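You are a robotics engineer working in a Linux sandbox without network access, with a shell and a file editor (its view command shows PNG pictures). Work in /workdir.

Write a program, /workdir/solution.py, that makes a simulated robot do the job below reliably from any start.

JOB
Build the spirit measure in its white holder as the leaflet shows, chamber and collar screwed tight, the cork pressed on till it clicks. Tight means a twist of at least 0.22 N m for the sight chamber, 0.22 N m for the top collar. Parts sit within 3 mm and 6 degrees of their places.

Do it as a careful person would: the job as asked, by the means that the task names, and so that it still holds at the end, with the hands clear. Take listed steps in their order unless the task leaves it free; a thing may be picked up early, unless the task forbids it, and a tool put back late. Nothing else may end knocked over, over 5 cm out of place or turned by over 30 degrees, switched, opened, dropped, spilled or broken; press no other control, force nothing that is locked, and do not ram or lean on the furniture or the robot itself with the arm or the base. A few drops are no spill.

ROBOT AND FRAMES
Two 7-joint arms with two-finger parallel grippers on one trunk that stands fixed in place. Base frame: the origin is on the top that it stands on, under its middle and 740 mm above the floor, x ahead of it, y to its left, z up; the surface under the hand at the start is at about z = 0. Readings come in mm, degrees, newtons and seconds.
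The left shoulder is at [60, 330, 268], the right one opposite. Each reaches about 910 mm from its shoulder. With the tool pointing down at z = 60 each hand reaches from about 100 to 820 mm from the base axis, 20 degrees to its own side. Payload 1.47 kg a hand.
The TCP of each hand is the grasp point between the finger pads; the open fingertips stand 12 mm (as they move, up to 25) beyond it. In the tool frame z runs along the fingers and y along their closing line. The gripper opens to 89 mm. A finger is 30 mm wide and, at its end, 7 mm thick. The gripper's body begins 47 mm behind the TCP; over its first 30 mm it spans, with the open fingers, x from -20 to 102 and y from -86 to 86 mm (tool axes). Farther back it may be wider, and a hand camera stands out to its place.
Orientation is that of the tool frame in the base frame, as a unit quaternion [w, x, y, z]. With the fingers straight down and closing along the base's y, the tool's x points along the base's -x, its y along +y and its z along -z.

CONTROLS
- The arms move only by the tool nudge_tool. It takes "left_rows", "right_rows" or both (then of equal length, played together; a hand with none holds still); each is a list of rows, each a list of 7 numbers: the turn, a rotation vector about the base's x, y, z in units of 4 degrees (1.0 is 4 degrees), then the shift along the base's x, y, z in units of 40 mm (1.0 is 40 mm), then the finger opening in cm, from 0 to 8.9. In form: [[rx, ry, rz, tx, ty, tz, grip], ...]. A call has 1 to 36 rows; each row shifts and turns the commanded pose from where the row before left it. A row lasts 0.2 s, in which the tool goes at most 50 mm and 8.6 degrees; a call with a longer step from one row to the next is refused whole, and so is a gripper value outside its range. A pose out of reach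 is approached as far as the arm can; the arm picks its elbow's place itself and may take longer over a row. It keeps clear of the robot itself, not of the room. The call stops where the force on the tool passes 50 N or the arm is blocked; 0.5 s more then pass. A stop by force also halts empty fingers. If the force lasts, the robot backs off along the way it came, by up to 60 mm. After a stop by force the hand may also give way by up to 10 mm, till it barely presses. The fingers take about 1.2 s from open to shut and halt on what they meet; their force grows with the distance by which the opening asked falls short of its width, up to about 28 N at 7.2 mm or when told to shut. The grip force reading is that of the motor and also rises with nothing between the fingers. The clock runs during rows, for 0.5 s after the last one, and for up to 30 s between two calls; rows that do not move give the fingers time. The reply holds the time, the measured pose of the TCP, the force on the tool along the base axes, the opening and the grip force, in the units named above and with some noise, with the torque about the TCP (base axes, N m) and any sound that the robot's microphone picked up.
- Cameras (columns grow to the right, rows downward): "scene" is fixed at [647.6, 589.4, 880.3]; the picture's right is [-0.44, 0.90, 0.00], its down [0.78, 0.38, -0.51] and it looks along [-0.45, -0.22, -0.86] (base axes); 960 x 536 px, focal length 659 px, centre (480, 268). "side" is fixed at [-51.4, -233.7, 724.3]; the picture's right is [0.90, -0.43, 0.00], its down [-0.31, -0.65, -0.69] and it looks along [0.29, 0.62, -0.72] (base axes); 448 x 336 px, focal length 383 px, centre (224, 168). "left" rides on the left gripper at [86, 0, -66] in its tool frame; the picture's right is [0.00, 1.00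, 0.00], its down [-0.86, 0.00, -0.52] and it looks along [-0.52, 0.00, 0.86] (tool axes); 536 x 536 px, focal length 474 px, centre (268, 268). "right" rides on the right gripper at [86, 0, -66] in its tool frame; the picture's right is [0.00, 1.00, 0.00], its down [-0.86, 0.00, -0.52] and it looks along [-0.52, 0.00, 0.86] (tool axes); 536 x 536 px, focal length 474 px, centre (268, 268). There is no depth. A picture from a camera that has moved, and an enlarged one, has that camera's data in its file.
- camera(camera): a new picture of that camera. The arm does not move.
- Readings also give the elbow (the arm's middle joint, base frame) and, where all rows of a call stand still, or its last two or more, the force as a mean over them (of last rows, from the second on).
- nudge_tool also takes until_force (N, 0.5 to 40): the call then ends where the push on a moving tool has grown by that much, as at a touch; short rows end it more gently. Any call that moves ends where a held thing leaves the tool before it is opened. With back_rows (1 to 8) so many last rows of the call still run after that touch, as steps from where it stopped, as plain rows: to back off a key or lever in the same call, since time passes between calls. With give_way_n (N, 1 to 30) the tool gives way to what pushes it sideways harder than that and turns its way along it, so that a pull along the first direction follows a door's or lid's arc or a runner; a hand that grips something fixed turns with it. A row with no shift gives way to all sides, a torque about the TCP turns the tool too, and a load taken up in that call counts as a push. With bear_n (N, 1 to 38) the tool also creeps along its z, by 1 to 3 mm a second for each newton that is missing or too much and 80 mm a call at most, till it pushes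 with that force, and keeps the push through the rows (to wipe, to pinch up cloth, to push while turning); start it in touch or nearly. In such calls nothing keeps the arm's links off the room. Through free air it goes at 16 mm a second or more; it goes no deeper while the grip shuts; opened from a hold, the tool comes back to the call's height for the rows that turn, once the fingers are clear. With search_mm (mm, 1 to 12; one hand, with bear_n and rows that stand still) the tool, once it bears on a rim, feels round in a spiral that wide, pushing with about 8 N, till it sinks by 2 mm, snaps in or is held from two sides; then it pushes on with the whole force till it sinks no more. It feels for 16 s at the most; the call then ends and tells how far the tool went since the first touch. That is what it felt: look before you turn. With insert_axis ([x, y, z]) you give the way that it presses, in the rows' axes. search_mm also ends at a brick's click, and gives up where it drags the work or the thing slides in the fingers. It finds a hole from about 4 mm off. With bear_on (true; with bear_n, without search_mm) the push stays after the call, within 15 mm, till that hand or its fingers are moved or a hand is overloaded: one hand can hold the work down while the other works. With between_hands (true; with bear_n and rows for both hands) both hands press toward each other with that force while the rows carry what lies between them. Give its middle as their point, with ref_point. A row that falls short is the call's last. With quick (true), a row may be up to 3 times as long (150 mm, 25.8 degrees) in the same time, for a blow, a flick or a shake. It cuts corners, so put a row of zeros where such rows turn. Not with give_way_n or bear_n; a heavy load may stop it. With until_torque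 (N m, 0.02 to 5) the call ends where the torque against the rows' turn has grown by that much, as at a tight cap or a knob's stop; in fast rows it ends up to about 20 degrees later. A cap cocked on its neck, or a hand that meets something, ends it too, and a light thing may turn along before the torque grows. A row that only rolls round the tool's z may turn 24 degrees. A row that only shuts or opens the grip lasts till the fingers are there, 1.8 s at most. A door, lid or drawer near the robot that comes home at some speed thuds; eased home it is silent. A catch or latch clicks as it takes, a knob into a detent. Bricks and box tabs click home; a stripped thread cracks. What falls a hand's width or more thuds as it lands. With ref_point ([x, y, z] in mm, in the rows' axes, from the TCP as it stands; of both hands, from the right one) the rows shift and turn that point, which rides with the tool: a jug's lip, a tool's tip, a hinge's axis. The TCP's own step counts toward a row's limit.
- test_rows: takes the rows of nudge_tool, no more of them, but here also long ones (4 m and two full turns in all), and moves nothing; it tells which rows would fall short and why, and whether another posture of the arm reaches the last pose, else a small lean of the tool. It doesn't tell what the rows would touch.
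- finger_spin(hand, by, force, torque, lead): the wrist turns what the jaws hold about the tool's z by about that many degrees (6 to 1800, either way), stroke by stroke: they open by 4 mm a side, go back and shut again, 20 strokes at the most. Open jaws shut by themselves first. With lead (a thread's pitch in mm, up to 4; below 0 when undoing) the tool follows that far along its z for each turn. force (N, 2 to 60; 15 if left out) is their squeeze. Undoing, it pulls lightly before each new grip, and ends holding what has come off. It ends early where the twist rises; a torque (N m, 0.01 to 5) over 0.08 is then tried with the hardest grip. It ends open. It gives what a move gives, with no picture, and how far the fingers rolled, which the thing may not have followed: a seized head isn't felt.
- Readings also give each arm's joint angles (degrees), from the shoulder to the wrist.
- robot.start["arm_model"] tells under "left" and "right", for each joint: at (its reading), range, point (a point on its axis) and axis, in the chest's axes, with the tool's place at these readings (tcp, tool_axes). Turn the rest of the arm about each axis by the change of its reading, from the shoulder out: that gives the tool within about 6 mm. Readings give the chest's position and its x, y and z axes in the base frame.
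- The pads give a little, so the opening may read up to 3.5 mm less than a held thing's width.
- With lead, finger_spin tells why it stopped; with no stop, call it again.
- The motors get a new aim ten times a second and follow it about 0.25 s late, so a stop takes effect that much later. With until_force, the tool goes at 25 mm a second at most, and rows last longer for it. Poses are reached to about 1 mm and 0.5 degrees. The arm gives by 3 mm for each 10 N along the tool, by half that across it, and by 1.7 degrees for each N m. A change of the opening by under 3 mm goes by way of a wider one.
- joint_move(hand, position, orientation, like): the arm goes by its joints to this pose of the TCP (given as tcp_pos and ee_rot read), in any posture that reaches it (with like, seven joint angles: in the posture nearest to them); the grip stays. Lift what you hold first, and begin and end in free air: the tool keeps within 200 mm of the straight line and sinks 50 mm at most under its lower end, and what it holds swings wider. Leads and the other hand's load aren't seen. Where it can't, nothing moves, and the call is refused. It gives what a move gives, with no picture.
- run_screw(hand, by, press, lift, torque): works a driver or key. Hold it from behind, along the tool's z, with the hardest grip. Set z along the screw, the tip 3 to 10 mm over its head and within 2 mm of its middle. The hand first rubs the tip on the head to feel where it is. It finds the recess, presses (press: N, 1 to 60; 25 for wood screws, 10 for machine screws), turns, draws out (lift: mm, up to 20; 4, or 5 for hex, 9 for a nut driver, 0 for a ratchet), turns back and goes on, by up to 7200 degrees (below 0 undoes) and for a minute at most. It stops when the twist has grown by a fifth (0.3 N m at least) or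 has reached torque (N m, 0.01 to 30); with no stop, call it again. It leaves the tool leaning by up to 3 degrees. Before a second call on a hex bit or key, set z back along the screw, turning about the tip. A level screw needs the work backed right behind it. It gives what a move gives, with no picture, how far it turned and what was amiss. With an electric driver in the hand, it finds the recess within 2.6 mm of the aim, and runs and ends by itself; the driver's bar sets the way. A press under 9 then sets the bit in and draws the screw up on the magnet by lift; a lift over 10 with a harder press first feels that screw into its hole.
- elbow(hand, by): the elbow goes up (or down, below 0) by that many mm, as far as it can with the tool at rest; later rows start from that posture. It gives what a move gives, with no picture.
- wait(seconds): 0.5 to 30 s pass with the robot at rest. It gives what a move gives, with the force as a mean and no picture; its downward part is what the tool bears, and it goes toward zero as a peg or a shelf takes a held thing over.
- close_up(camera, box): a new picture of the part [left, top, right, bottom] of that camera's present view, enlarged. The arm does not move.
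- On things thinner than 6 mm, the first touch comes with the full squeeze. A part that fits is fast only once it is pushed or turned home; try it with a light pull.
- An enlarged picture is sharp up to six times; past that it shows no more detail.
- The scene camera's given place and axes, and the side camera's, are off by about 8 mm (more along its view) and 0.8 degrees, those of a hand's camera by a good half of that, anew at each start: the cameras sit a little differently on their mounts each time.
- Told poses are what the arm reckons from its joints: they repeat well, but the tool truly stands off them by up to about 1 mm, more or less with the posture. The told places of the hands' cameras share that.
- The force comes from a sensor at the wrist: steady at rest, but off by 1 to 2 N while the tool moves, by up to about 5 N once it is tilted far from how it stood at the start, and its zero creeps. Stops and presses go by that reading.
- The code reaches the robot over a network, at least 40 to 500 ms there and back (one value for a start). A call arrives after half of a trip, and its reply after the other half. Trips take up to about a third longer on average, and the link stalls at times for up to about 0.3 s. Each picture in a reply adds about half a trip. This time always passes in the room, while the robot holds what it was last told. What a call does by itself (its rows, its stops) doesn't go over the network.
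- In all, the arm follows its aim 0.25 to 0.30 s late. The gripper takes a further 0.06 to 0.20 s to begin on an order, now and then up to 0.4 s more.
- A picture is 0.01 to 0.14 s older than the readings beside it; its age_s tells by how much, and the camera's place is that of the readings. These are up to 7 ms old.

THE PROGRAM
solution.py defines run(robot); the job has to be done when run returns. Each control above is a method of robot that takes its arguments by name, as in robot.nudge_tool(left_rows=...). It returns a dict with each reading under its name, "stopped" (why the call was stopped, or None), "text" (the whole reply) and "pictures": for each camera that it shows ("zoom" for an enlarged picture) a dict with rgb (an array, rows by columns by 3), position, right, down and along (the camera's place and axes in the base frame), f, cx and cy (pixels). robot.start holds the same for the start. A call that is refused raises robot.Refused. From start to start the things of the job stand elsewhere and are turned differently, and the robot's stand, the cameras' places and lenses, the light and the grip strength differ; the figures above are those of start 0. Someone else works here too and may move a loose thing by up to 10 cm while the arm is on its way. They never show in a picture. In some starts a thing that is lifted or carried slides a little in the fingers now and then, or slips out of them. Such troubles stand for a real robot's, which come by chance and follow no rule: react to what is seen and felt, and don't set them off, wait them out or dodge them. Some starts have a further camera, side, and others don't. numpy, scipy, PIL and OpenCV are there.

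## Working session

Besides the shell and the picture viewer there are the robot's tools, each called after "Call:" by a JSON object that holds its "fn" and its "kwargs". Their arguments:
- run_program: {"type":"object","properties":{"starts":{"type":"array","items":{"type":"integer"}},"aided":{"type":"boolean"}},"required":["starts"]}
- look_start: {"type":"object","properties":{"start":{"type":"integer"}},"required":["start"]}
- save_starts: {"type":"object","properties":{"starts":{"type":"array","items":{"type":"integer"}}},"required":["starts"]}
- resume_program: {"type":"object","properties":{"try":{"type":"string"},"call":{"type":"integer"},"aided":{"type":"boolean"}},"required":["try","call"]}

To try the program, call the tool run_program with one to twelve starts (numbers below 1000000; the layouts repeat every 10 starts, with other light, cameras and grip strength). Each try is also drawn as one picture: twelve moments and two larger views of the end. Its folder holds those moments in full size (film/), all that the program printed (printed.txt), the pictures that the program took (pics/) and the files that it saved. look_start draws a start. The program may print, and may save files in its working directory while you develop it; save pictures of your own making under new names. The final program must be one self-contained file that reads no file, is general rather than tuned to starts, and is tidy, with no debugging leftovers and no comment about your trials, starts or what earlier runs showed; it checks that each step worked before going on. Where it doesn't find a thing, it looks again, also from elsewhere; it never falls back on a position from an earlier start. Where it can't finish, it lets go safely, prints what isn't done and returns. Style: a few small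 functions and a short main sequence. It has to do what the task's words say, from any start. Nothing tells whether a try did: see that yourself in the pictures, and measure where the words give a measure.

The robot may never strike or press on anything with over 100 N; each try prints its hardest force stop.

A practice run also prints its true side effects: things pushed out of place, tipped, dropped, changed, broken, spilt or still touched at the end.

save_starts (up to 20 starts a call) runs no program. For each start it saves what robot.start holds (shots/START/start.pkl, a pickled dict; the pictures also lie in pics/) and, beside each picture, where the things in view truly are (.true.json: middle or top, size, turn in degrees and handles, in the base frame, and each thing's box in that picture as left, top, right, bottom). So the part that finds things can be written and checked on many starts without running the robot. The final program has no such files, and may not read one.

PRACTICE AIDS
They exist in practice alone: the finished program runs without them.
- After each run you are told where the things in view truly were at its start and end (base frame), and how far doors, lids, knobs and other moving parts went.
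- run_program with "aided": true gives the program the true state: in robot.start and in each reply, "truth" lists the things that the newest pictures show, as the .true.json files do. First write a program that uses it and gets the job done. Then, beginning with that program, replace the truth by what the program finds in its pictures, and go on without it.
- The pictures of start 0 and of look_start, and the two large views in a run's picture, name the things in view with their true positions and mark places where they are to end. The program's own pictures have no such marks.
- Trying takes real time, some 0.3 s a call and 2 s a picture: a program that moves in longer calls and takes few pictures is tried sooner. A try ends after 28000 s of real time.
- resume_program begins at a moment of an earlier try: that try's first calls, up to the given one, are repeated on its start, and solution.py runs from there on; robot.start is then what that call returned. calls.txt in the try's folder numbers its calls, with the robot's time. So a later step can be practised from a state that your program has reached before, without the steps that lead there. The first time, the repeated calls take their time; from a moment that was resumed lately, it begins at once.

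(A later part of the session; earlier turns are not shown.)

```bash
cd /workdir && cat src/h_look.py src/j_build.py
```

```text
# ---------------------------------------------------------------- looking

STATIONS = [(220, 125), (450, 88), (250, 78), (440, 52), (250, 26), (440, 17),
            (440, -18), (250, -26), (440, -53), (330, -72), (200, -105)]  # distance and bearing from the arm's base


def overviews(eye):
    """Wide views from stations on two arcs about the arm's base, each with what was first seen from there.

    After a search that was in vain, the stations are shifted.
    """
    pairs, offset = [], 12 * (eye.misses % 2)
    for radius, bearing in STATIONS:
        spot = eye.hand.arm.shoulder * [1, 1, 0] + turn(2, bearing + offset)[:, 0] * (radius + 3 * offset)
        poses = [eye.facing(spot, tool(yaw, -28), 480) for yaw in range(0, 360, 30)]
        poses = eye.seen.get((bearing, offset), [poses])[0]
        with suppress(NoWay):
            pose, view = poses[eye.hand.go(poses)], eye.wide()
            pairs.append((view, eye.seen.setdefault((bearing, offset), ([pose], view.shades))[1]))
    if len(pairs) < 3:
        raise Trouble('the table cannot be looked over')
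    return pairs


def look_round(eye, thing, distances, margin=22):
    """Close views of a thing, each from another side, and from farther off where there is no room."""
    views, ways = [], grid(range(0, 360, 30), (0, -20, 20), (0, 70, 160))
    costs = np.abs(ways[:, 1]) / 12 + ways[:, 2] / 14
    for distance in distances:
        poses = [eye.facing(thing.middle, tool(yaw, pitch), distance + farther) for yaw, pitch, farther in ways]
        chosen = eye.hand.go(poses, costs + eye.blocked(thing, poses))
        views.append(eye.close(thing.middle, thing.shape.size + margin))
        costs = costs + 40 * short(np.abs((ways[:, 0] - ways[chosen, 0] + 180) % 360 - 180), 100)
    return views


def best_fit(thing, poses, views, others, spread, **options):
    """Fits a thing from each pose and look-alike roll, and leaves it where most edges speak for it; gives the match."""
    for share in (1, .5):
        tried = []
        for (p, R), roll in product(poses, thing.shape.rolls):
            thing.p, thing.R = p, R @ turn(2, roll)
            match = fit([thing], views, np.multiply(spread, share), others, thing.R, **options)
            shown = sum(len(view.outline([thing], others, 1)[0]) for view in views)
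            tried.append((max(match - LIKELY, 0) * shown * (thing.floor > -8) + match, match, thing.p, thing.R))
        _, match, thing.p, thing.R = max(tried, key=lambda entry: entry[0])
        poses = [(thing.p, thing.R)]
    return match


def freedom(part, shift, rise, tilt):
    """A spread for fitting a part along its own axes."""
    return [shift, shift, rise, tilt, tilt, 30 if isinstance(part.shape, Coil) else 4 * (len(part.shape.boxes) > 0)]


def upright(part):
    """The least turn that stands a part upright."""
    return Rot.align_vectors([UP], [part.R[:, 2]])[0].as_matrix()


def rest(part):
    """Takes a part that is nearly upright, or nearly at one of the levels that things rest on, to be so."""
    if lean(part.R) < 3:
        part.R = upright(part) @ part.R
    off = min(np.array([0, PLATE, BOARD, STUB]) - part.floor, key=abs)
    part.p = part.p + UP * off * (abs(off) < 3.5)


def propped(part, poses):
    """Poses like the given ones, but tipped or raised, as of a part that has fallen onto or against something."""
    for (p, R), angle, lift in product(poses, (0, -25, 25), (0, 12)):
        tipped = spin(angle * unit(np.cross(UP, R[:, 2]))) @ R
        if R[2, 2] ** 2 < .99 or not angle:
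            yield p + (R - tipped) @ part.shape.middle + lift * UP, tipped


def inspect(eye, part, poses, others, thorough):
    """Looks at a part from two sides, where it is thought to be in one of these poses; gives the match."""
    part.p, part.R = poses[0]
    views = look_round(eye, part, (300, 300))
    match = best_fit(part, poses, views, others, freedom(part, 3, 3, 5))
    if match < SURE and thorough:
        match = best_fit(part, [(part.p, part.R), *propped(part, poses)], views, others, freedom(part, 4, 4, 9))
    rest(part)
    return match


def find_holder(eye, holder, survey):
    """Finds the holder, and on it how the camera truly sits on the hand."""
    for _, _, poses in survey.search(holder)[:3]:
        holder.p, holder.R = poses[0]
        views = look_round(eye, holder, (210, 260, 210, 260)) + [overview.view for overview in survey.views]
        if best_fit(holder, poses, views, [], [3, 3, 0, 0, 0, 3], loose=[3, 3, 7, .4, .4, .4]) > LIKELY:
            return survey.chart()
        eye.mount[:], holder.p = 0, None
    raise Trouble('the holder was not found')


def find_part(eye, part, survey, trusted):
    """Finds a part where it last was or where the survey suggests; a trusted one that shows unmoved is left at that."""
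    places, found = [poses for _, _, poses in survey.search(part)[:6]], [(SURE - .04, None, part.R)]
    if part.p is not None:
        if trusted and any(norm(p - part.p) < 4 and R[:, 2] @ part.R[:, 2] > .9 for p, R in sum(places[:2], [])):
            return
        places.insert(0, [(part.p, part.R)])
    for rank, poses in enumerate(places):
        with suppress(NoWay):
            found.append((inspect(eye, part, poses, survey.known, rank < 3), part.p, part.R))
        if found[-1][0] > SURE:
            break
    _, part.p, part.R = max(found, key=lambda entry: entry[0])


# ---------------------------------------------------------------- building

def seat_pose(part):
    """Where a part belongs, given where its base stands."""
    base = part.base
    R = base.R if base.base is None else upright(base) @ base.R
    return base.world(UP * (part.seat - base.seat)), R


def mouth_of(part):
    """Where a part first meets its base."""
    return part.base.world(UP * part.base.shape.height)


def sits(part, beside=2.5, above=1.8, tilt=5):
    """Whether a part is so near its seat."""
    off = part.p - seat_pose(part)[0]
    return norm(off[:2]) < beside and -min(beside, above, 4) < off[2] < above and lean(part.R) < tilt


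def perches(part):
    """The poses in which a part may sit on the measure: home, just set on, or a ring hanging askew."""
    p, R = seat_pose(part)
    askew = [(mouth_of(part) + Q @ [off, 0, -6.5], Q @ turn(1, tilt))
             for Q, (off, tilt) in product(turn(2, np.arange(0, 360, 45)), [(0, 25), (4, 41)])]
    return [(p, R), (p + 9 * UP, R)] + (askew if part.shape.height < 12 else [])


def seen_on_measure(eye, part, views):
    """Finds how a part sits on the measure; if it is not there, its place is unknown."""
    others = eye.hand.room.known(part)
    match = best_fit(part, perches(part), views, others, freedom(part, 2, 4, 8))
    pale = part.fixing == 'rubber' and max(view.redness(part, others) for view in views) < .45
    if match < SURE or pale or not sits(part, 15, 45, 60):
        part.p = None
    return part.p is not None


def measure(eye, part):
    """Checks how a part has come to sit on the measure; from further sides if one picture leaves doubt."""
    part.p, part.R = seat_pose(part)[0] + UP * 9 * (part.loose and part.fixing == 'thread'), upright(part) @ part.R
    view, pose = eye.close(part.middle, part.shape.size + 30), (part.p, part.R)
    match = best_fit(part, [pose], [view], eye.hand.room.known(part), freedom(part, .8, 1.5, 2))
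    if match < SURE or not sits(part, 2.5, 11, 2):
        part.p, part.R = pose
        if not seen_on_measure(eye, part, look_round(eye, part, (200, 200))):
            raise Trouble(f'the {part.name} is not seen on the measure')


def sight_base(eye, part, view, built):
    """Fits what the part goes onto, along with what is fast on that."""
    base, loose = part.base, [thing for thing in built if thing.name in ('spring', 'plunger')]
    group = [base] if base in loose or not built else [thing for thing in built if thing not in loose]
    poses = [(thing.p, thing.R) for thing in group]
    if fit(group, [view], [.8, .8, .3, .3, .3, .5], eye.hand.room.known(*group)) < LIKELY - .07:
        raise Trouble(f'the {base.name} is not as it was left')
    for thing, (p, _) in zip(group, poses):
        thing.p = np.r_[thing.p[:2], thing.seat]


def line_up(eye, part, built, height):
    """Brings the held part just over this height above its base, by a picture that shows both."""
    hand = eye.hand
    for look in (True, False):
        yaw = 0 if built else heading(part.base.R[:, 0]) - heading(part.R[:, 0])
        hand.glide(*onto(hand, np.r_[mouth_of(part)[:2], height + (8 if look else 4)], yaw), pace=4, until_force=4)
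        if look:
            view = eye.close((part.middle + mouth_of(part)) / 2, part.shape.size + 28 + part.p[2] - mouth_of(part)[2])
            check_grip(eye, part, view)
            sight_base(eye, part, view, built)


def ease_down(eye, part):
    """Lowers a seal over its spigot. Where its rim catches it tips, and is then shifted towards its high side."""
    hand, mouth = eye.hand, mouth_of(part)
    for z in (mouth[2] - 3, mouth[2] - 5.5, part.seat + 6):
        hand.glide(*onto(hand, np.r_[mouth[:2], z]), pace=1)
        try:
            check_grip(eye, part)
        except Trouble:
            return
        if lean(part.R) > 3:
            mouth = mouth - unit(part.R[:, 2] * [1, 1, 0]) * min(lean(part.R) / 10, .8)


def insert(eye, part, built):
    """Lowers a rigid part till it rests in or on its base."""
    for _ in range(3):
        line_up(eye, part, built, mouth_of(part)[2])
        lower(eye.hand, part.seat - 2, 9 if part.fixing == 'click' else 4)
        mouth = mouth_of(part)[2]
        if part.p[2] < (mouth - 1.5 if part.fixing == 'thread' else (mouth + part.seat) / 2):
            return
    raise Trouble(f'the {part.name} does not go onto the {part.base.name}')


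def put_on(eye, part, built):
    """Carries the held part to the measure, sets it on and lets it go."""
    hand, top = eye.hand, max(thing.top for thing in [part.base, *built])
    yaws = range(0, 360, 15) if built else [heading(part.base.R[:, 0]) - heading(part.R[:, 0])]
    room = hand.clearance([onto(hand, seat_pose(part)[0], yaw) for yaw in yaws], part, part.base, *built)
    costs = np.where(room > 0, 8 * short(room, 14), np.inf)
    hand.go([onto(hand, np.r_[part.base.p[:2], top + 8], yaw) for yaw in yaws], costs, 22, part)
    check_grip(eye, part)
    hand.heard = ''
    if part.hold.aside:
        line_up(eye, part, built, top - 3)
    elif part.fixing == 'rubber':
        line_up(eye, part, built, mouth_of(part)[2])
        ease_down(eye, part)
    else:
        insert(eye, part, built)
    release(hand)


def screw(eye, part):
    """Turns a part that has been set on till it is tight; one that went tight short of its seat is first undone."""
    hand, part.hold, part.R = eye.hand, part.holds[0], upright(part) @ part.R
    hand.jaws(part.hold.opening)
    poses = [grasp(part, tool(yaw)) for yaw in range(0, 360, 30)]
    if not hand.glide(*poses[hand.go(poses, rise=60, target=part)], pace=4, until_force=5):
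        raise Trouble(f'something is in the way of the fingers at the {part.name}')
    if not part.loose:
        hand.call('finger_spin', hand=hand.side, by=-1080, force=25, torque=2 * TIGHT, lead=-3)
    for _ in range(4):
        stop = hand.call('finger_spin', hand=hand.side, by=1260, force=15, torque=TIGHT, lead=3)['stopped'] or ''
        hand.aim, hand.grip, part.loose = (hand.p, hand.R), hand.gap, 'rose to the torque' not in stop
        if stop:
            break
    rise(hand)


def press(eye, part):
    """Pushes a part home with the fingertips, one of them on its highest side."""
    hand = eye.hand
    hand.jaws(2 * part.shape.outline[:, 0].min() + (.4 if part.fixing == 'rubber' else -6))
    home = seat_pose(part)[0] + UP * (part.shape.height + tip(hand.gap))
    yaws = heading(part.R[:, 2]) + np.arange(90, 450, 180 if lean(part.R) > 4 else 30)
    hand.go([(home + UP * 34, tool(yaw)) for yaw in yaws], rise=30, target=part)
    hand.glide(home + UP * (part.top - part.seat - part.shape.height + 4), pace=4, until_force=4)
    hand.glide(home - UP * 5, pace=1, until_force=14)
    rise(hand)


def add(eye, part, built):
    """Brings one part home from wherever it is, step by step as the pictures show it."""
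    for _ in range(9):
        if sits(part) and not part.loose:
            return
        if part.fixing == 'thread' and sits(part, 3, 11, 6):
            screw(eye, part)
        elif part.fixing in ('rubber', 'click') and sits(part, 3, 11, 12):
            press(eye, part)
        elif take(eye, part, built):
            put_on(eye, part, built)
        else:
            set_down(eye)
            continue
        if part.fixing == 'click' and 'snap' in eye.hand.heard:
            part.loose = False
        measure(eye, part)
    raise Trouble(f'the {part.name} does not go home')


def review(eye, part, built):
    """After a setback, sees whether the part has got onto the measure and the loose ones on top are still there."""
    pose, (part.p, part.R) = (part.p, part.R), seat_pose(part)
    views = look_round(eye, part, (260, 260), 70)
    if not seen_on_measure(eye, part, views) and pose[0] is not None and pose[0][2] < 40:
        part.p, part.R = pose
    for thing in built[::-1]:
        covered = any(cap.base is thing or cap.fixing == 'thread' and cap.seat >= thing.seat - 6 for cap in built)
        if not covered and not (seen_on_measure(eye, thing, views) and sits(thing, 4, 5, 12)):
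            built.remove(thing)


def locate(eye, holder, parts, built):
    """Looks the table over, and finds the holder and the parts that are not built in."""
    room, due = eye.hand.room, next(part for part in parts if part not in built)
    eye.hand.jaws(89)
    survey = Survey(overviews(eye), eye.hand.arm.shoulder)
    eye.misses += 1
    room.chart(survey.bare | survey.mat)
    if holder.p is None:
        find_holder(eye, holder, survey)
    else:
        review(eye, due, built)
    survey.learn(holder, *built)
    plainest_first = sorted(parts, key=lambda part: -abs(part.tint[1]) - part.shape.size / 1000)
    for part in (part for part in plainest_first if part not in built):
        if part.p is None or part.floor < 40:
            find_part(eye, part, survey, part is not due)
        if part.p is not None:
            survey.learn(part)
    room.bare, eye.misses = survey.bare, eye.misses * any(part.p is None for part in parts)
    room.chart(survey.bare | survey.mat)


def build(eye, holder, parts, built):
    """Finds what is still to be built in, looking twice if something is missing, and adds it part by part."""
    locate(eye, holder, parts, built)
    if eye.misses:
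        locate(eye, holder, parts, built)
    for part in (part for part in parts if part not in built):
        if part.p is None:
            raise Trouble(f'the {part.name} was not found')
        add(eye, part, built)
        built.append(part)


def let_go(eye):
    """Puts down whatever the hand still holds, on a free spot or else right there, and lifts the hand clear."""
    hand, part = eye.hand, eye.hand.held
    with suppress(*SETBACKS):
        rise(hand, 40)
        if part:
            if hand.gap < hand.grip + 1.5:
                check_grip(eye, part)
            set_down(eye)
    if hand.held:
        with suppress(*SETBACKS):
            if hand.gap > hand.grip + 1.5:
                lower(hand, -10, 3)
                release(hand)
        hand.held, part.p, part.squash[1] = None, None, 1


def park(hand):
    """Takes the idle arm out of the other's way."""
    with suppress(Trouble):
        hand.go([(np.array([330., -520, 400]), tool(yaw)) for yaw in (90, 120, 150, 180)])


def run(robot):
    holder, built = make_holder(), []
    parts = make_parts(holder)
    room = Room([holder, *parts])
    park(Hand(robot, 'right', room))
    eye = Eye(Hand(robot, 'left', room))
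    for attempt in range(ATTEMPTS):
        eye.hand.whim = attempt
        try:
            build(eye, holder, parts, built)
        except SETBACKS as why:
            print('Setback:', why)
        let_go(eye)
        if len(built) == len(parts):
            return
        if eye.misses > 7:
            break
    print('Not done:', ', '.join(part.name for part in parts if part not in built))
```

```bash
cd /workdir && ls runs | tail -12; cat an/d0.py; cat src/x_dev.py | head -120
```

```text
066_start243
066_start244
066_start245
066_start246
066_start248
067_start232
068_start250
068_start251
068_start254
068_start255
068_start257
068_start258
exec(open('/workdir/an/s0.py').read())
import os,re,json,resource
def mkview(d,mount=None):
    v=View.__new__(View); v.rgb,v.f,v.centre,v.axes,v.at=d['rgb'],d['f'],d['centre'],d['axes'],d['at']; v.mount=d['mount'].copy() if mount is None else mount
    v.fingers=[Thing('f',Shape(boxes=b),R=R,p=p) for b,R,p in d['fing']]
    v.shades=cv2.GaussianBlur(np.log(v.rgb.astype(np.float32)+25),(0,0),1.1); v.slopes=[cv2.Sobel(v.shades,-1,*o,scale=1/8) for o in((1,0),(0,1))]
    return v
def num(f): return int(re.findall(r'_(\d+)\.pkl',f)[0])
def surveys(run):
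    return sorted(glob.glob(f'/workdir/runs/{run}/survey_*.pkl'),key=num)
def state_after(run,n):
    fs=[f for f in sorted(glob.glob(f'/workdir/runs/{run}/state_*.pkl'),key=num) if num(f)>=n]
    return pickle.load(open(fs[0],'rb')) if fs else None
def things_of(st):
    holder=make_holder(); parts=make_parts(holder)
    for t,(p,R) in zip([holder,*parts],st['things']): t.p,t.R=p,R
    return holder,parts,[p for p in parts if p.name in st['built']]
def tool_axes(j): return Rot.from_matrix(np.transpose([j['right'],j['down'],j['along']])@CAMERA_AXES.T).as_matrix()
def pic(run,name,mount,gap=89):
    j=json.load(open(f'/workdir/runs/{run}/pics/{name}.json')); j['rgb']=cv2.imread(f'/workdir/runs/{run}/pics/{name}.png')[...,::-1].copy()
    h=FH(gap); R=tool_axes(j); h.stands(j['position']-R@CAMERA_AT,R)
    return View(j,h,mount)
def draw(view,things,others=(),tag=''):
    im=(255*(view.rgb/255.)**.75).astype(np.uint8).copy()
    P,N=view.outline(things,others,1.2)
    for q in view.project(P): cv2.circle(im,tuple(np.round(q*16).astype(int)),12,(0,255,0),-1,cv2.LINE_AA,4)
    im=im[::-1,::-1,::-1].copy(); cv2.putText(im,tag,(3,28),0,.5,(0,255,255),1); return im
BASE=np.array([60.,330,268])
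class FakeRobot:
    def __init__(s): s.start=pickle.load(open('/workdir/shots/0/start.pkl','rb'))
def scene(run,call):
    st=pickle.load(open(f'/workdir/runs/{run}/state_{call}.pkl','rb')); holder,parts,built=things_of(st); room=Room([holder,*parts])
    room.inland=np.float64(st['inland']); room.bare=st['bare']; hand=Hand(FakeRobot(),'left',room); eye=Eye(hand); eye.mount[:]=st['mount']
    return eye,holder,parts,built


# ---- development only
import pickle, time, sys, traceback
np.set_printoptions(precision=1,suppress=True,linewidth=250)
_f=open('log.txt','w'); _T0=time.time(); DEV=dict(all={},n=0,calls=0,truth=[],t=0,fits=[],depth=0,eye=None)
def log(*a): print(*a,file=_f,flush=True)
NAMES={'valve body':'valve body','spring':'valve spring','plunger':'plunger','lower seal':'chamber seal','upper seal':'chamber seal','sight chamber':'sight chamber','top collar':'top collar','size ring':'size ring','cork':'bottle cork'}
class Spy:
    def __init__(s,r): s._r=r; s.start=r.start; s.Refused=r.Refused
    def __getattr__(s,k):
        def f(**a):
            DEV['calls']+=1
            try: r=getattr(s._r,k)(**a)
            except s._r.Refused as e: log('    REFUSED',k,np.round(a.get('like',0)),e); raise
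            if r.get('truth') and r.get('pictures'):
                DEV['truth']=r['truth']
                for x in r['truth']: DEV['all'][x['name'],tuple(np.round(np.array(x['centre'])/15)) if 'seal' in x['name'] and 'centre' in x else 0]=x
            if k=='test_rows' and 'short' in r['text']: log('    test_rows',r['text'][:200])
            if 'left_tcp_pos' in r and k!='test_rows':
                DEV['t']=r['t']; h=a.get('hand') or ('right' if 'right_rows' in a else 'left'); R=Rot.from_quat(np.roll(r[h+'_ee_rot'],-1)).as_matrix()
                log(f"    #{DEV['calls']} {r['t']:.0f}s {k[:5]} {a.get('until_force','')} p={np.array(r[h+'_tcp_pos'])} lean={180-lean(R):.0f} yaw={heading(-R[:,0]):.0f} gap={r[h+'_finger_gap']} g={r[h+'_gripper_force']} F={np.array(r[h+'_contact_force'])}",('q=%s'%np.round(r[h+'_joint angles']).astype(int)+(' OFF %s'%np.round(a['like']) if np.abs(np.subtract(a['like'],r[h+'_joint angles'])).max()>20 else '') if k=='joint_move' else ''),(r['stopped'] or '')[:90],r.get('heard') or '',r.get('fingers rolled') or '')
            return r
        return f
def draw(view,things,others,tag):
    im=(255*(view.rgb/255.)**.75).astype(np.uint8).copy()
    try: P,N=view.outline(things,others,1.2)
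    except Exception: P=np.zeros((0,3))
    for q in view.project(P): cv2.circle(im,tuple(np.round(q*16).astype(int)),12,(0,255,0),-1,cv2.LINE_AA,4)
    im=im[::-1,::-1,::-1].copy(); cv2.putText(im,tag,(3,28),0,.5,(0,255,255),1)
    DEV['n']+=1; cv2.imwrite(f"v{DEV['n']:03d}.jpg",im,[1,80])
def tell(tag,m,things,views,others,p0):
    t=things[0]; tr=[x for x in DEV['truth'] if x['name']==NAMES.get(t.name)]; s=''
    if tr:
        c=t.world((t.shape.rims.max(0)+t.shape.rims.min(0))/2); x=min(tr,key=lambda x:norm(c-x['centre'])); s=f"ERR={c-x['centre']} tilt={x['tilt']}"
    log(f"  FIT {tag} {t.name} v{DEV['n']+1} m={m:.2f} p={t.p} d={t.p-p0} lean={lean(t.R):.1f} yaw={heading(t.R[:,0]):.0f}",s)
    for v in views[:4]: draw(v,things,others,f'{tag} {t.name} {m:.2f}')
_fit=fit
def fit(things,views,spread,others=(),*a,**k):
    p0=things[0].p.copy(); m=_fit(things,views,spread,others,*a,**k); who=sys._getframe(1).f_code.co_name
    if who=='best_fit': DEV['fits'].append(round(m,2))
    elif who!='check_grip' or spread[0]<1: tell(who,m,things,views,others,p0)
    return m
_best=best_fit
def best_fit(thing,poses,views,others,*a,**k):
    DEV['fits']=[]; m=_best(thing,poses,views,others,*a,**k); tell(sys._getframe(1).f_code.co_name+str(DEV['fits']).replace(' ',''),m,[thing],views,others,poses[0][0])
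    if thing.name=='holder': log('  MOUNT',np.round(views[0].mount*100)); pickle.dump([dict(rgb=v.rgb,f=v.f,centre=v.centre,axes=v.axes,at=v.at,mount=v.mount,fing=[(f.shape.boxes,f.R,f.p) for f in v.fingers]) for v in views]+[(thing.p,thing.R),DEV['truth']],open('cal.pkl','wb'))
    return m
_red=View.redness
def redness(s,t,o): r=_red(s,t,o); log(f'  RED {r:.2f}'); return r
View.redness=redness
_search=Survey.search
def search(s,thing):
    r=_search(s,thing); log('  SEARCH',thing.name,[(round(float(p[1]),2),*p[0][:2].astype(int).tolist(),int(lean(p[2][0][1]))) for p in r[:4]]); return r
Survey.search=search
def traced(name):
    f=globals()[name]
    def g(*a,**k):
        part=next((x.name for x in a if isinstance(x,Thing)),'')
        log(f"{name.upper()} {part} call {DEV['calls']} t={DEV['t']:.0f} real={time.time()-_T0:.0f}")
        if name=='locate': DEV['all']={}
        if name in('add','locate'):
            e=a[0]; pickle.dump(dict(things=[(t.p,t.R) for t in e.hand.room.things],inland=np.float16(e.hand.room.inland),beside=np.float16(e.hand.room.beside),bare=e.hand.room.bare,grip=e.hand.grip,aim=e.hand.aim,mount=e.mount,built=[t.name for t in (a[2] if name=='add' else a[3])],loose=[t.loose for t in e.hand.room.things],whim=e.hand.whim,start={k:v for k,v in e.hand.robot.start.items() if k in('arm_model','pictures','chest position')}),open(f"state_{DEV['calls']}.pkl",'wb'))
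        try: r=f(*a,**k)
        except Trouble as e: log(f'  TROUBLE in {name}: {e}'); raise
        except Exception: log(traceback.format_exc()); raise
        if name=='locate': room=a[0].hand.room; cv2.imwrite(f"chart_{DEV['calls']}.png",np.clip(128-room.inland*4,0,255).astype(np.uint8)[::-1,::-1])
        return r
    globals()[name]=g
for _n in 'locate add take pick set_down put_on press screw let_go review'.split(): traced(_n)
_ov=overviews
def overviews(eye):
    T={}; views=_ov(eye)
    pickle.dump(dict(views=[vdict(v) for v,_ in views],truth=list(DEV['all'].values()),holder=(eye.hand.room.things[0].p,eye.hand.room.things[0].R)),open(f"survey_{DEV['calls']}.pkl",'wb')); return views
def vdict(v): return dict(rgb=v.rgb,f=v.f,centre=v.centre,axes=v.axes,at=v.at,mount=v.mount.copy(),fing=[(f.shape.boxes,f.R,f.p) for f in v.fingers])
_cg=check_grip
def check_grip(eye,part,view=None):
    p,R=part.p,part.R; _cg(eye,part,view); a=np.degrees(np.arccos(min(1,R[:,2]@part.R[:,2]))); d=(part.middle-p-R@part.shape.middle)@eye.hand.R
    if norm(d)>2 or a>4: log('  SLID',part.name,d,round(a,1))
_vw=Eye.view
def _view(s,pic):
    p=s.hand.p; v=_vw(s,pic); d=(s.hand.p-p)@s.hand.R
    if norm(d)>.8: log('  JUMP',d)
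    return v
Eye.view=_view
_lw=lower
def lower(hand,z,force=4):
    part=hand.held; a=part.p-mouth_of(part); _lw(hand,z,force)
    if norm(a[:2])<9: log('  LOWER',part.name,a[:2],(part.p-mouth_of(part))[:2],round(part.p[2]-part.seat,1))
_run=run
def run(robot):
    try: _run(Spy(robot))
    except Exception: log(traceback.format_exc()); raise
    import resource; log(f"END t={DEV['t']:.0f} real={time.time()-_T0:.0f} calls={DEV['calls']} mem={resource.getrusage(0).ru_maxrss//1000}"); print(f"t={DEV['t']:.0f} real={time.time()-_T0:.0f} calls={DEV['calls']}")
```

```bash
cd /workdir && for s in 257 254 250; do d=$(ls -d runs/068_*$s*); echo == $d; grep -n -E "inspect|Setback|find_part|inject|Not done" $d/printed.txt | tail -22 | cut -c1-200; done
```

```text
== runs/068_start257
1:Setback: INJECTED drop of spring path 0.39
2:Setback: the spring is not in the fingers
3:Setback: INJECTED drop of plunger path 0.13
4:Setback: INJECTED drop of lower seal path 0.13
5:Setback: INJECTED drop of sight chamber board
6:Setback: the sight chamber was not found
7:Setback: the sight chamber was not found
8:Setback: the sight chamber was not found
9:Setback: the sight chamber was not found
10:Not done: sight chamber, upper seal, top collar, size ring, cork
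== runs/068_start254
1:Setback: INJECTED drop of valve body path 0.51
2:Setback: the valve body was not found
3:Setback: the valve body was not found
4:Setback: the valve body was not found
5:Setback: the valve body was not found
6:Not done: valve body, spring, plunger, lower seal, sight chamber, upper seal, top collar, size ring, cork
== runs/068_start250
1:Setback: INJECTED drop of plunger path 0.83
2:Setback: INJECTED drop of upper seal path 0.54
3:Setback: INJECTED drop of top collar path 0.24
4:Setback: INJECTED drop of size ring path 0.33
5:Setback: the size ring was not found
6:Setback: the size ring was not found
7:Setback: the size ring was not found
8:Setback: the size ring was not found
9:Not done: size ring, cork
```

```bash
cd /workdir && for s in 257 254 250; do d=runs/068_start$s; echo == $d; grep -E "SEARCH|FIT inspect|LOCATE" $d/log.txt | grep -E "chamber|LOCATE|valve body|ring " | tail -16 | cut -c1-230; done; ls runs/068_start257 | head -5; ls runs/068_start257/pics | tail -4; cat src/f_eye.py
```

```text
== runs/068_start257
  FIT inspect[0.21,0.2,0.19,0.24,0.17,0.21,0.26,0.19,0.17,0.17,0.19,0.19,0.21,0.19,0.16,0.16,0.17,0.19,0.19,0.2,0.2,0.2,0.24,0.22,0.23,0.18,0.17,0.18,0.18,0.19,0.19,0.25] sight chamber v285 m=0.25 p=[281.2 566.2  70.5] d=[ 5.8 -2.
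  FIT inspect[0.18,0.18,0.13,0.19] sight chamber v287 m=0.19 p=[275.4 494.   20.6] d=[ 3.6 -5.7  1.4] lean=88.7 yaw=73 ERR=[ -6.7 -23.5  -7.7] tilt=90
  FIT inspect[0.19,0.19,0.17,0.27,0.23,0.28] sight chamber v289 m=0.28 p=[283.7 537.5  36.1] d=[-30.  -18.2  -1.1] lean=92.8 yaw=-103 ERR=[ 1.1 20.2  5.5] tilt=90
  FIT inspect[0.13,0.18,0.18] sight chamber v291 m=0.18 p=[285.4 490.3  37.8] d=[-20.7  -7.3   0.6] lean=94.4 yaw=-108 ERR=[  0.9 -26.6   6.2] tilt=90
LOCATE holder call 1098 t=2309 real=2719
  SEARCH size ring [(0.38, 382, 252, 0), (0.09, 378, 232, 0), (-0.01, 416, 336, 19), (-0.01, 398, 240, 0)]
  SEARCH sight chamber [(0.31, 308, 562, 90), (0.29, 272, 572, 90), (0.26, 288, 560, 90), (0.25, 284, 530, 90)]
  FIT inspect[0.19,0.19,0.25,0.16,0.2,0.26] sight chamber v299 m=0.26 p=[290.4 537.1  43.2] d=[ 14.6 -30.4   6. ] lean=99.3 yaw=-102 ERR=[ 4.8 20.1  8.6] tilt=90
  FIT inspect[0.26,0.2,0.19,0.2,0.2,0.21,0.23,0.17,0.21,0.2,0.2,0.24,0.25,0.35,0.21,0.16,0.14,0.24,0.2,0.16,0.15,0.17,0.19,0.17,0.2,0.2,0.2,0.21,0.2,0.21,0.2,0.36] sight chamber v301 m=0.36 p=[287.6 536.1  28.3] d=[ -2.8  -1.1 -14
  FIT inspect[0.19,0.19,0.18,0.2,0.22,0.23] sight chamber v303 m=0.23 p=[296.9 583.8  28. ] d=[55.7  0.9 -1.2] lean=86.1 yaw=-125 ERR=[-14.    5.6   1.3] tilt=90
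  FIT inspect[0.22,0.18,0.19,0.21,0.18,0.19,0.19,0.19,0.19,0.21,0.21,0.21,0.22,0.16,0.17,0.18,0.16,0.18,0.17,0.2,0.19,0.21,0.19,0.24,0.19,0.23,0.24,0.22,0.22,0.16,0.2,0.25] sight chamber v305 m=0.25 p=[288.1 588.4  38.7] d=[-8.7  
  FIT inspect[0.19,0.15,0.17,0.25,0.2,0.26] sight chamber v307 m=0.26 p=[288.3 588.   37.5] d=[31.1 17.1  0.3] lean=86.9 yaw=-107 ERR=[-12.9   5.3  10.3] tilt=90
  FIT inspect[0.27,0.2,0.18,0.19,0.19,0.22,0.21,0.15,0.19,0.21,0.25,0.2,0.19,0.18,0.19,0.17,0.19,0.2,0.18,0.25,0.26,0.23,0.21,0.16,0.17,0.21,0.15,0.17,0.16,0.17,0.16,0.27] sight chamber v309 m=0.27 p=[287.6 588.3  40.7] d=[-0.6  0
  FIT inspect[0.19,0.14,0.16,0.16,0.16,0.19] sight chamber v311 m=0.19 p=[277.5 493.6  21. ] d=[ 0.4 -4.4  1.8] lean=90.1 yaw=-105 ERR=[ -6.8 -23.3  -8.1] tilt=90
  FIT inspect[0.17,0.19,0.16,0.17,0.16,0.19] sight chamber v313 m=0.19 p=[ 225.9 -208.4   21.2] d=[-20.1 -32.4  21.2] lean=90.4 yaw=-121 ERR=[ -50.5 -728.2   -8.1] tilt=90
  FIT inspect[0.18,0.2,0.2,0.18,0.15,0.2] sight chamber v315 m=0.20 p=[293.4 524.1  84.6] d=[-1.2 28.7 47.4] lean=175.5 yaw=180 ERR=[ -0.7 -27.6  21.7] tilt=90
== runs/068_start254
  SEARCH spring [(0.5, 250, 306, 90), (0.48, 256, 330, 0), (0.47, 272, 306, 0), (0.47, 290, 340, 90)]
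  FIT inspect[0.64,0.63,0.63,0.51,0.63,0.63,0.64,0.63,0.5,0.51,0.56,0.63] spring v185 m=0.64 p=[225.7 560.3   0.3] d=[0.3 0.  0.3] lean=0.2 yaw=-136 ERR=[ 0.7 -0.7  0.3] tilt=0
LOCATE holder call 628 t=2022 real=3290
  SEARCH size ring [(0.42, 424, 282, 19), (0.06, 368, 190, 0), (0.04, 426, 262, 0), (0.02, 248, 124, 19)]
  SEARCH valve body [(0.25, 308, 348, 103), (0.25, 368, 192, 0), (0.25, 272, 300, 0), (0.23, 252, 326, 0)]
  FIT inspect[0.15,0.16,0.18,0.18,0.22,0.15,0.19,0.15,0.14,0.14,0.15,0.13,0.13,0.12,0.12,0.12,0.13,0.13,0.15,0.14,0.2,0.16,0.19,0.15] valve body v189 m=0.20 p=[316.1 387.7  28.1] d=[11.7 12.3 -6. ] lean=100.1 yaw=150 ERR=[37.1 47.
  FIT inspect[0.2,0.13,0.2,0.13,0.13,0.16,0.18,0.14,0.16,0.15,0.14,0.13,0.13,0.14,0.15,0.21,0.15,0.16,0.16,0.17,0.13,0.19,0.15,0.12,0.15,0.11,0.15,0.13,0.17,0.15,0.16,0.14,0.15,0.14,0.13,0.14,0.13,0.15,0.15,0.11,0.16,0.14,0.17,0.1
  FIT inspect[0.22,0.25,0.26,0.26,0.11,0.11,0.12,0.11,0.26,0.25,0.25,0.24] valve body v193 m=0.26 p=[366.  191.5   4.4] d=[-2.  -0.5  4.4] lean=2.7 yaw=-172 ERR=[  93.9 -124.2   13.6] tilt=113
  FIT inspect[0.27,0.27,0.25,0.26,0.27,0.21,0.24,0.25,0.26,0.24,0.2,0.27,0.1,0.14,0.13,0.13,0.12,0.14,0.15,0.12,0.12,0.13,0.19,0.12,0.13,0.11,0.16,0.1,0.14,0.17,0.13,0.14,0.14,0.15,0.12,0.16,0.27,0.26,0.26,0.25] valve body v195 m=
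  FIT inspect[0.2,0.22,0.23,0.22,0.19,0.18,0.21,0.18,0.2,0.24,0.2,0.2,0.27,0.22,0.28,0.25,0.18,0.16,0.15,0.16,0.23,0.27,0.24,0.21] valve body v197 m=0.27 p=[252.4 328.7  36.7] d=[-19.6  28.7  30.7] lean=118.5 yaw=-81 ERR=[ -6.2 -1
  FIT inspect[0.24,0.25,0.2,0.25,0.2,0.21,0.23,0.2,0.19,0.2,0.19,0.2,0.18,0.23,0.18,0.22,0.16,0.18,0.18,0.17,0.16,0.16,0.15,0.17,0.16,0.17,0.16,0.15,0.23,0.23,0.22,0.28,0.24,0.19,0.23,0.19,0.19,0.25,0.19,0.2,0.21,0.25,0.19,0.23,0.
  FIT inspect[0.19,0.16,0.18,0.17,0.18,0.18,0.17,0.17,0.17,0.17,0.19,0.16,0.18,0.18,0.19,0.16,0.14,0.17,0.17,0.14,0.19,0.18,0.2,0.17] valve body v201 m=0.20 p=[272.8 317.2   5.8] d=[20.8 -8.8  5.8] lean=9.3 yaw=100 ERR=[ 4.1 14.2 
  FIT inspect[0.2,0.17,0.19,0.18,0.17,0.17,0.16,0.19,0.21,0.18,0.2,0.19,0.19,0.22,0.21,0.19,0.21,0.17,0.19,0.19,0.21,0.22,0.23,0.23] valve body v203 m=0.23 p=[273.6 299.3  36.2] d=[ 18.2   8.8 -10. ] lean=107.4 yaw=16 ERR=[11.7 15
  FIT inspect[0.16,0.11,0.16,0.12,0.12,0.15,0.12,0.13,0.16,0.19,0.17,0.16,0.18,0.19,0.14,0.16,0.12,0.12,0.11,0.13,0.2,0.21,0.22,0.19] valve body v205 m=0.22 p=[300.2 336.9  23.4] d=[  6.2 -25.1  23.4] lean=78.0 yaw=179 ERR=[27.4 5
  SEARCH sight chamber [(0.4, 368, 190, 0), (0.22, 258, 304, 90), (0.21, 328, 326, 0), (0.2, 320, 286, 0)]
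  SEARCH spring [(0.32, 224, 560, 0), (0.24, 206, -84, 0), (0.23, 300, 304, 0), (0.23, 242, 318, 90)]
== runs/068_start250
  FIT inspect[0.14,0.15,0.15,0.11,0.17,0.16] size ring v252 m=0.16 p=[374.3 369.1   8.3] d=[5.1 2.2 0.9] lean=26.3 yaw=-90 ERR=[ 5.8 15.7 -8.8] tilt=90
  FIT inspect[0.16,0.15,0.18,0.15,0.16,0.15,0.14,0.12,0.16,0.16,0.18,0.15,0.18,0.18,0.18,0.15,0.16,0.18,0.19,0.14,0.12,0.13,0.15,0.1,0.14,0.13,0.14,0.18] size ring v254 m=0.18 p=[365.4 372.9  23.4] d=[-8.9  3.8 15.1] lean=42.2 yaw
  FIT inspect[0.19,0.16,0.16,0.14,0.16,0.18] size ring v256 m=0.18 p=[349.2 366.7   5.5] d=[-0.3 -0.1 -1.9] lean=26.7 yaw=-150 ERR=[-20.9  14.5 -11.6] tilt=90
  FIT inspect[0.18,0.18,0.14,0.16,0.18,0.2,0.15,0.16,0.15,0.15,0.15,0.2,0.17,0.14,0.16,0.16,0.14,0.19,0.16,0.14,0.16,0.15,0.15,0.18,0.15,0.15,0.17,0.16,0.15,0.18,0.19,0.2] size ring v258 m=0.20 p=[348.5 367.8  12.2] d=[-0.7  1.1  
  FIT inspect[0.14,0.14,0.16] size ring v260 m=0.16 p=[280.9 368.7  27.4] d=[ 7.8 -0.1  2. ] lean=25.8 yaw=135 ERR=[-88.6  19.6  10.4] tilt=90
  FIT inspect[0.11,0.11] size ring v262 m=0.11 p=[366.2 327.    5.1] d=[-0.6  0.4 -2.2] lean=16.6 yaw=120 ERR=[ -2.8 -22.8 -11.6] tilt=90
LOCATE holder call 1014 t=2274 real=2655
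  SEARCH size ring [(0.47, 368, 352, 19), (0.23, 366, 332, 19), (0.21, 356, 368, 19), (0.07, 346, 362, 0)]
  FIT inspect[0.18,0.17,0.18,0.17,0.19,0.2] size ring v266 m=0.20 p=[363.1 346.2   4.5] d=[-3.2 -5.8 -2.9] lean=20.5 yaw=90 ERR=[ -4.5  -3.  -12.4] tilt=90
  FIT inspect[0.2,0.2,0.17,0.19,0.19,0.24,0.18,0.17,0.18,0.18,0.18,0.19,0.17,0.17,0.18,0.17,0.16,0.19,0.18,0.16,0.17,0.18,0.16,0.16,0.17,0.17,0.16,0.27] size ring v268 m=0.27 p=[362.1 349.7  17.9] d=[-1.   3.5 13.4] lean=54.8 yaw=
  FIT inspect[0.14,0.15,0.13,0.14,0.15,0.15] size ring v270 m=0.15 p=[350.6 333.    6.4] d=[-14.6  -0.5  -1. ] lean=20.2 yaw=0 ERR=[-15.5 -18.2 -10.4] tilt=90
  FIT inspect[0.16,0.15,0.12,0.13,0.12,0.14,0.14,0.16,0.14,0.16,0.14,0.17,0.17,0.13,0.13,0.13,0.13,0.16,0.15,0.17,0.13,0.13,0.13,0.13,0.13,0.14,0.12,0.16,0.14,0.16,0.15,0.18] size ring v272 m=0.18 p=[353.4 336.5   3.1] d=[ 2.8  3.
  FIT inspect[0.14,0.18,0.18,0.16,0.12,0.18] size ring v274 m=0.18 p=[353.9 367.2   9.8] d=[-3.7 -0.8  2.4] lean=24.2 yaw=0 ERR=[-11.8  16.1  -7.2] tilt=90
  FIT inspect[0.18,0.15,0.18,0.16,0.15,0.18,0.2,0.19,0.16,0.17,0.15,0.16,0.17,0.17,0.16,0.16,0.15,0.16,0.14,0.14,0.15,0.16,0.14,0.13,0.14,0.14,0.16,0.24] size ring v276 m=0.24 p=[357.3 368.2  23.8] d=[ 3.4  1.  13.9] lean=59.0 yaw
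  FIT inspect[0.14,0.14,0.14,0.14,0.14,0.14] size ring v278 m=0.14 p=[342.1 366.3  27.5] d=[-3.9  4.3  9.5] lean=20.2 yaw=-60 ERR=[-24.6  13.9  10.6] tilt=90
  FIT inspect[0.14,0.13,0.15] size ring v280 m=0.15 p=[347.  340.2   4.4] d=[ 0.4 -2.7 -3. ] lean=18.0 yaw=-30 ERR=[-19.5 -11.6 -12.4] tilt=90
cal.pkl
calls.txt
chart_1020.png
chart_1098.png
chart_1167.png
994_zoom.json
994_zoom.png
997_zoom.json
997_zoom.png

# ---------------------------------------------------------------- the hand camera

CAMERA_AT, CAMERA_AXES = np.array([86.3, 0, -66.3]), turn(1, -31.06) @ turn(2, 90)  # in the tool frame
TINTS = np.array([[1 / 3, 1 / 3, 1 / 3], [1, 0, -1], [-.5, 1, -.5]], np.float32).T  # lightness, redness, greenness


def sample(image, U):
    """Reads an image at the pixels U (rows by columns by 2)."""
    return cv2.remap(image, U.astype(np.float32), None, cv2.INTER_LINEAR, borderMode=cv2.BORDER_REPLICATE)


def unhidden(P, eye, solids):
    """Which points can be seen from eye past these solids."""
    rays = P[:, None] + unit(eye - P)[:, None] * np.r_[.5:8:.5, 8:100:1.5][:, None]
    seen = np.ones(len(P), bool)
    for solid in solids:
        near = seen & (norm(np.cross(solid.middle - P, unit(eye - P)), axis=1) < solid.shape.size / 2)
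        if solid.shape.sheer < .5:
            seen[near] = ~solid.shape.inside(solid.local(rays[near])).any(1)
    return seen


class View:
    """A picture of the hand camera. Its mount is that camera's shift and turn from the told place."""

    def __init__(self, picture, hand, mount):
        self.rgb, self.f, self.centre = picture['rgb'], picture['f'], np.array([picture['cx'], picture['cy']]) - .5
        self.at, self.axes, self.mount = hand.p + hand.R @ CAMERA_AT, hand.R @ CAMERA_AXES, mount
        y, z = hand.gap / 2, tip(hand.gap)
        finger = [[(-15, y, z - 39), (15, y + 7.5, z)], [(-9, y + 3, z - 62), (9, y + 16, z - 12)]]
        shapes = [Shape(boxes=np.multiply(finger, [1, side, 1])) for side in (1, -1)]
        self.fingers = [Thing('finger', shape, p=hand.p, R=hand.R) for shape in shapes]
        self.shades = cv2.GaussianBlur(np.log(self.rgb.astype(np.float32) + 25), (0, 0), 1.1)
        self.slopes = [cv2.Sobel(self.shades, -1, *order, scale=1 / 8) for order in ((1, 0), (0, 1))]

    @property
    def eye(self):
        return self.at + self.axes @ self.mount[:3]

    def project(self, P, change=np.zeros(6)):
        v = ((P - self.at) @ self.axes - self.mount[:3] - change[:3]) @ spin(self.mount[3:] + change[3:])
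        return v[..., :2] / np.maximum(v[..., 2:], 1) * self.f + self.centre

    def shows(self, U):
        return np.all((U > 2) & (U < np.array(self.rgb.shape[1::-1]) - 3), -1)

    def outline(self, things, others, pace):
        """The edge points of things that should show here, and the edges' normals in the picture."""
        edges = [thing.shape.edges(thing.local(self.eye), pace) for thing in things]
        P = np.vstack([thing.world(points) for thing, (points, _) in zip(things, edges)])
        T = np.vstack([tangents @ thing.R.T for thing, (_, tangents) in zip(things, edges)])
        U = self.project(P)
        along = self.project(P + T) - U
        keep = self.shows(U) & (norm(along, axis=1) > .3 * np.median(norm(along, axis=1)))
        keep[keep] = unhidden(P[keep], self.eye, [*things, *others, *self.fingers])
        return P[keep], unit(along[keep])[:, ::-1] * [1, -1]

    def redness(self, thing, others):
        """How much redder than blue the picture is where a thing should show."""
        P = thing.world(thing.shape.cloud)
        P = P[unhidden(P, self.eye, [*others, *self.fingers])]
        return np.mean(sample(self.shades, self.project(P)[None]) @ TINTS[:, 1]) if len(P) else 0

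    def crossings(self, U, N, reach):
        """Offsets and strengths of the clearest picture edges met along the normals N within reach pixels of U."""
        steps = np.arange(-reach, reach + .1, .5)
        gx, gy = (sample(slope, U[:, None] + steps[:, None] * N[:, None]) for slope in self.slopes)
        nx, ny = N.T[..., None, None]
        e = np.maximum(((gx * nx + gy * ny) ** 2 - 2 * (gy * nx - gx * ny) ** 2).sum(2), 0) + 1e-9
        peaks = e / (e + .012 ** 2) * np.sqrt(e / ndimage.maximum_filter1d(e, 17))
        peaks *= e == ndimage.maximum_filter1d(e, 5)
        best = np.argsort(-peaks, 1)[:, :7]
        return steps[best], np.take_along_axis(peaks, best, 1)


def settle(J, offsets, strengths, spread, now, tries):
    """The change of parameters that lays most model points on picture edges, and how well each point then lies."""
    prior = 1 / np.maximum(spread, 1e-4) ** 2
    steps = np.random.default_rng(0).normal(size=(tries, len(spread))) * spread * (np.arange(tries) > 0)[:, None]
    for blur in np.geomspace(max(np.abs(offsets).max() / 6, 2.5), 1.3, 14):
        pull = strengths * np.exp(-.5 * ((offsets - (steps @ J.T)[..., None]) / blur) ** 2)
        weight = 1 / (pull.sum(2) + .15) / 9
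        H = (J.T * (pull.sum(2) * weight)[:, None]) @ J + np.diag(prior)
        steps = np.linalg.solve(H, (((pull * offsets).sum(2) * weight) @ J - prior * now)[..., None])[..., 0]
    lie = pull.max(2)
    best = np.argmax(lie.mean(1) - .004 * ((steps + now) ** 2 * prior).sum(1))
    return steps[best], lie[best]


def fit(things, views, spread, others=(), axes=np.eye(3), loose=np.zeros(6)):
    """Shifts and turns things as one till their edges lie on those in the views; gives the share that was matched.

    spread says how far they may be off along and about the given axes, loose the same of the camera's mount.
    Of several views each may also drift a little, as the arm stands off its told pose.
    """
    def moved(P, x):
        return (P - pivot) @ spin(axes @ x[3:6]).T + pivot + axes @ x[:3]
    spread = np.r_[spread, loose, np.full(2 * len(views), .35 * (len(views) > 1))]
    total, lie = np.zeros(len(spread)), [0]
    for reach, tries in ((50, 40), (14, 1), (6, 1)):
        pivot, rows = things[0].world((things[0].hold.low + things[0].hold.high) / 2 * UP), []
        for view, which in zip(views, np.eye(len(views))):
            P, N = view.outline(things, others, max(.7, max(thing.shape.size for thing in things) / 60))
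            if len(P) > 20:
                U, drift = view.project(P), np.kron(which, N) * view.f / norm(pivot - view.eye)
                slopes = [np.sum((view.project(moved(P, x), x[6:]) - U) * N, 1) * 100 for x in np.eye(12) / 100]
                J, U = np.c_[np.transpose(slopes), drift], U + N * (drift @ total[12:, None])
                rows.append((J, *view.crossings(U, N, min(reach, 6 + int(2.5 * norm(J * spread, axis=1).max())))))
        if not rows:
            return 0.
        x, lie = settle(*map(np.vstack, zip(*rows)), spread, total, tries)
        total += x
        views[0].mount += x[6:12]
        for thing in things:
            thing.p, thing.R = moved(thing.p, x), spin(axes @ x[3:6]) @ thing.R
    return float(np.mean(lie))


class Eye:
    """Takes the hand camera's pictures."""

    def __init__(self, hand):
        self.hand, self.mount, self.seen, self.offsets = hand, np.zeros(6), {}, np.zeros((0, 7))
        self.lens, self.misses = hand.robot.start['pictures'][hand.side], 0

    def view(self, picture):
        """Takes in a picture, and the tool's pose from its place, which is off the TCP by constant amounts."""
        axes = np.transpose([picture['right'], picture['down'], picture['along']])
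        R = Rot.from_matrix(axes @ CAMERA_AXES.T).as_matrix()
        self.offsets = np.vstack([self.offsets, np.c_[np.eye(3), R, picture['position'] - self.hand.p]])
        constants = np.linalg.lstsq(self.offsets[:, :6], self.offsets[:, 6], rcond=None)[0]
        self.hand.stands(picture['position'] - self.offsets[-3:, :6] @ constants, R)
        return View(picture, self.hand, self.mount)

    def wide(self):
        return self.view(self.hand.robot.camera(camera=self.hand.side)['pictures'][self.hand.side])

    def close(self, P, size):
        """A picture enlarged on what lies within size mm around P."""
        v = (P - self.hand.p - self.hand.R @ CAMERA_AT) @ self.hand.R @ CAMERA_AXES - self.mount[:3]
        half = np.clip(self.lens['f'] * size / 2 / v[2], 45, self.lens['cx'])
        middle = np.clip(self.lens['cx'] + self.lens['f'] * v[:2] / v[2], half, 2 * self.lens['cx'] - half)
        box = np.r_[middle - half, middle + half].astype(int).tolist()
        return self.view(self.hand.robot.close_up(camera=self.hand.side, box=box)['pictures']['zoom'])

    def blocked(self, thing, poses):
        """A cost for each tool pose that grows as the camera's line to a thing comes near something else."""
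        rays = np.reshape([p + R @ CAMERA_AT for p, R in poses], (-1, 3)) - thing.middle
        lines = thing.middle + np.linspace(.25, 1, 16)[:, None, None] * rays
        return 6 * short(np.maximum(self.hand.room.gap(lines, thing).min(0), 0), 15)

    def facing(self, P, R, distance):
        """The tool pose with axes R that has P straight ahead of the camera."""
        return P - R @ (CAMERA_AT + distance * CAMERA_AXES[:, 2]), R
```

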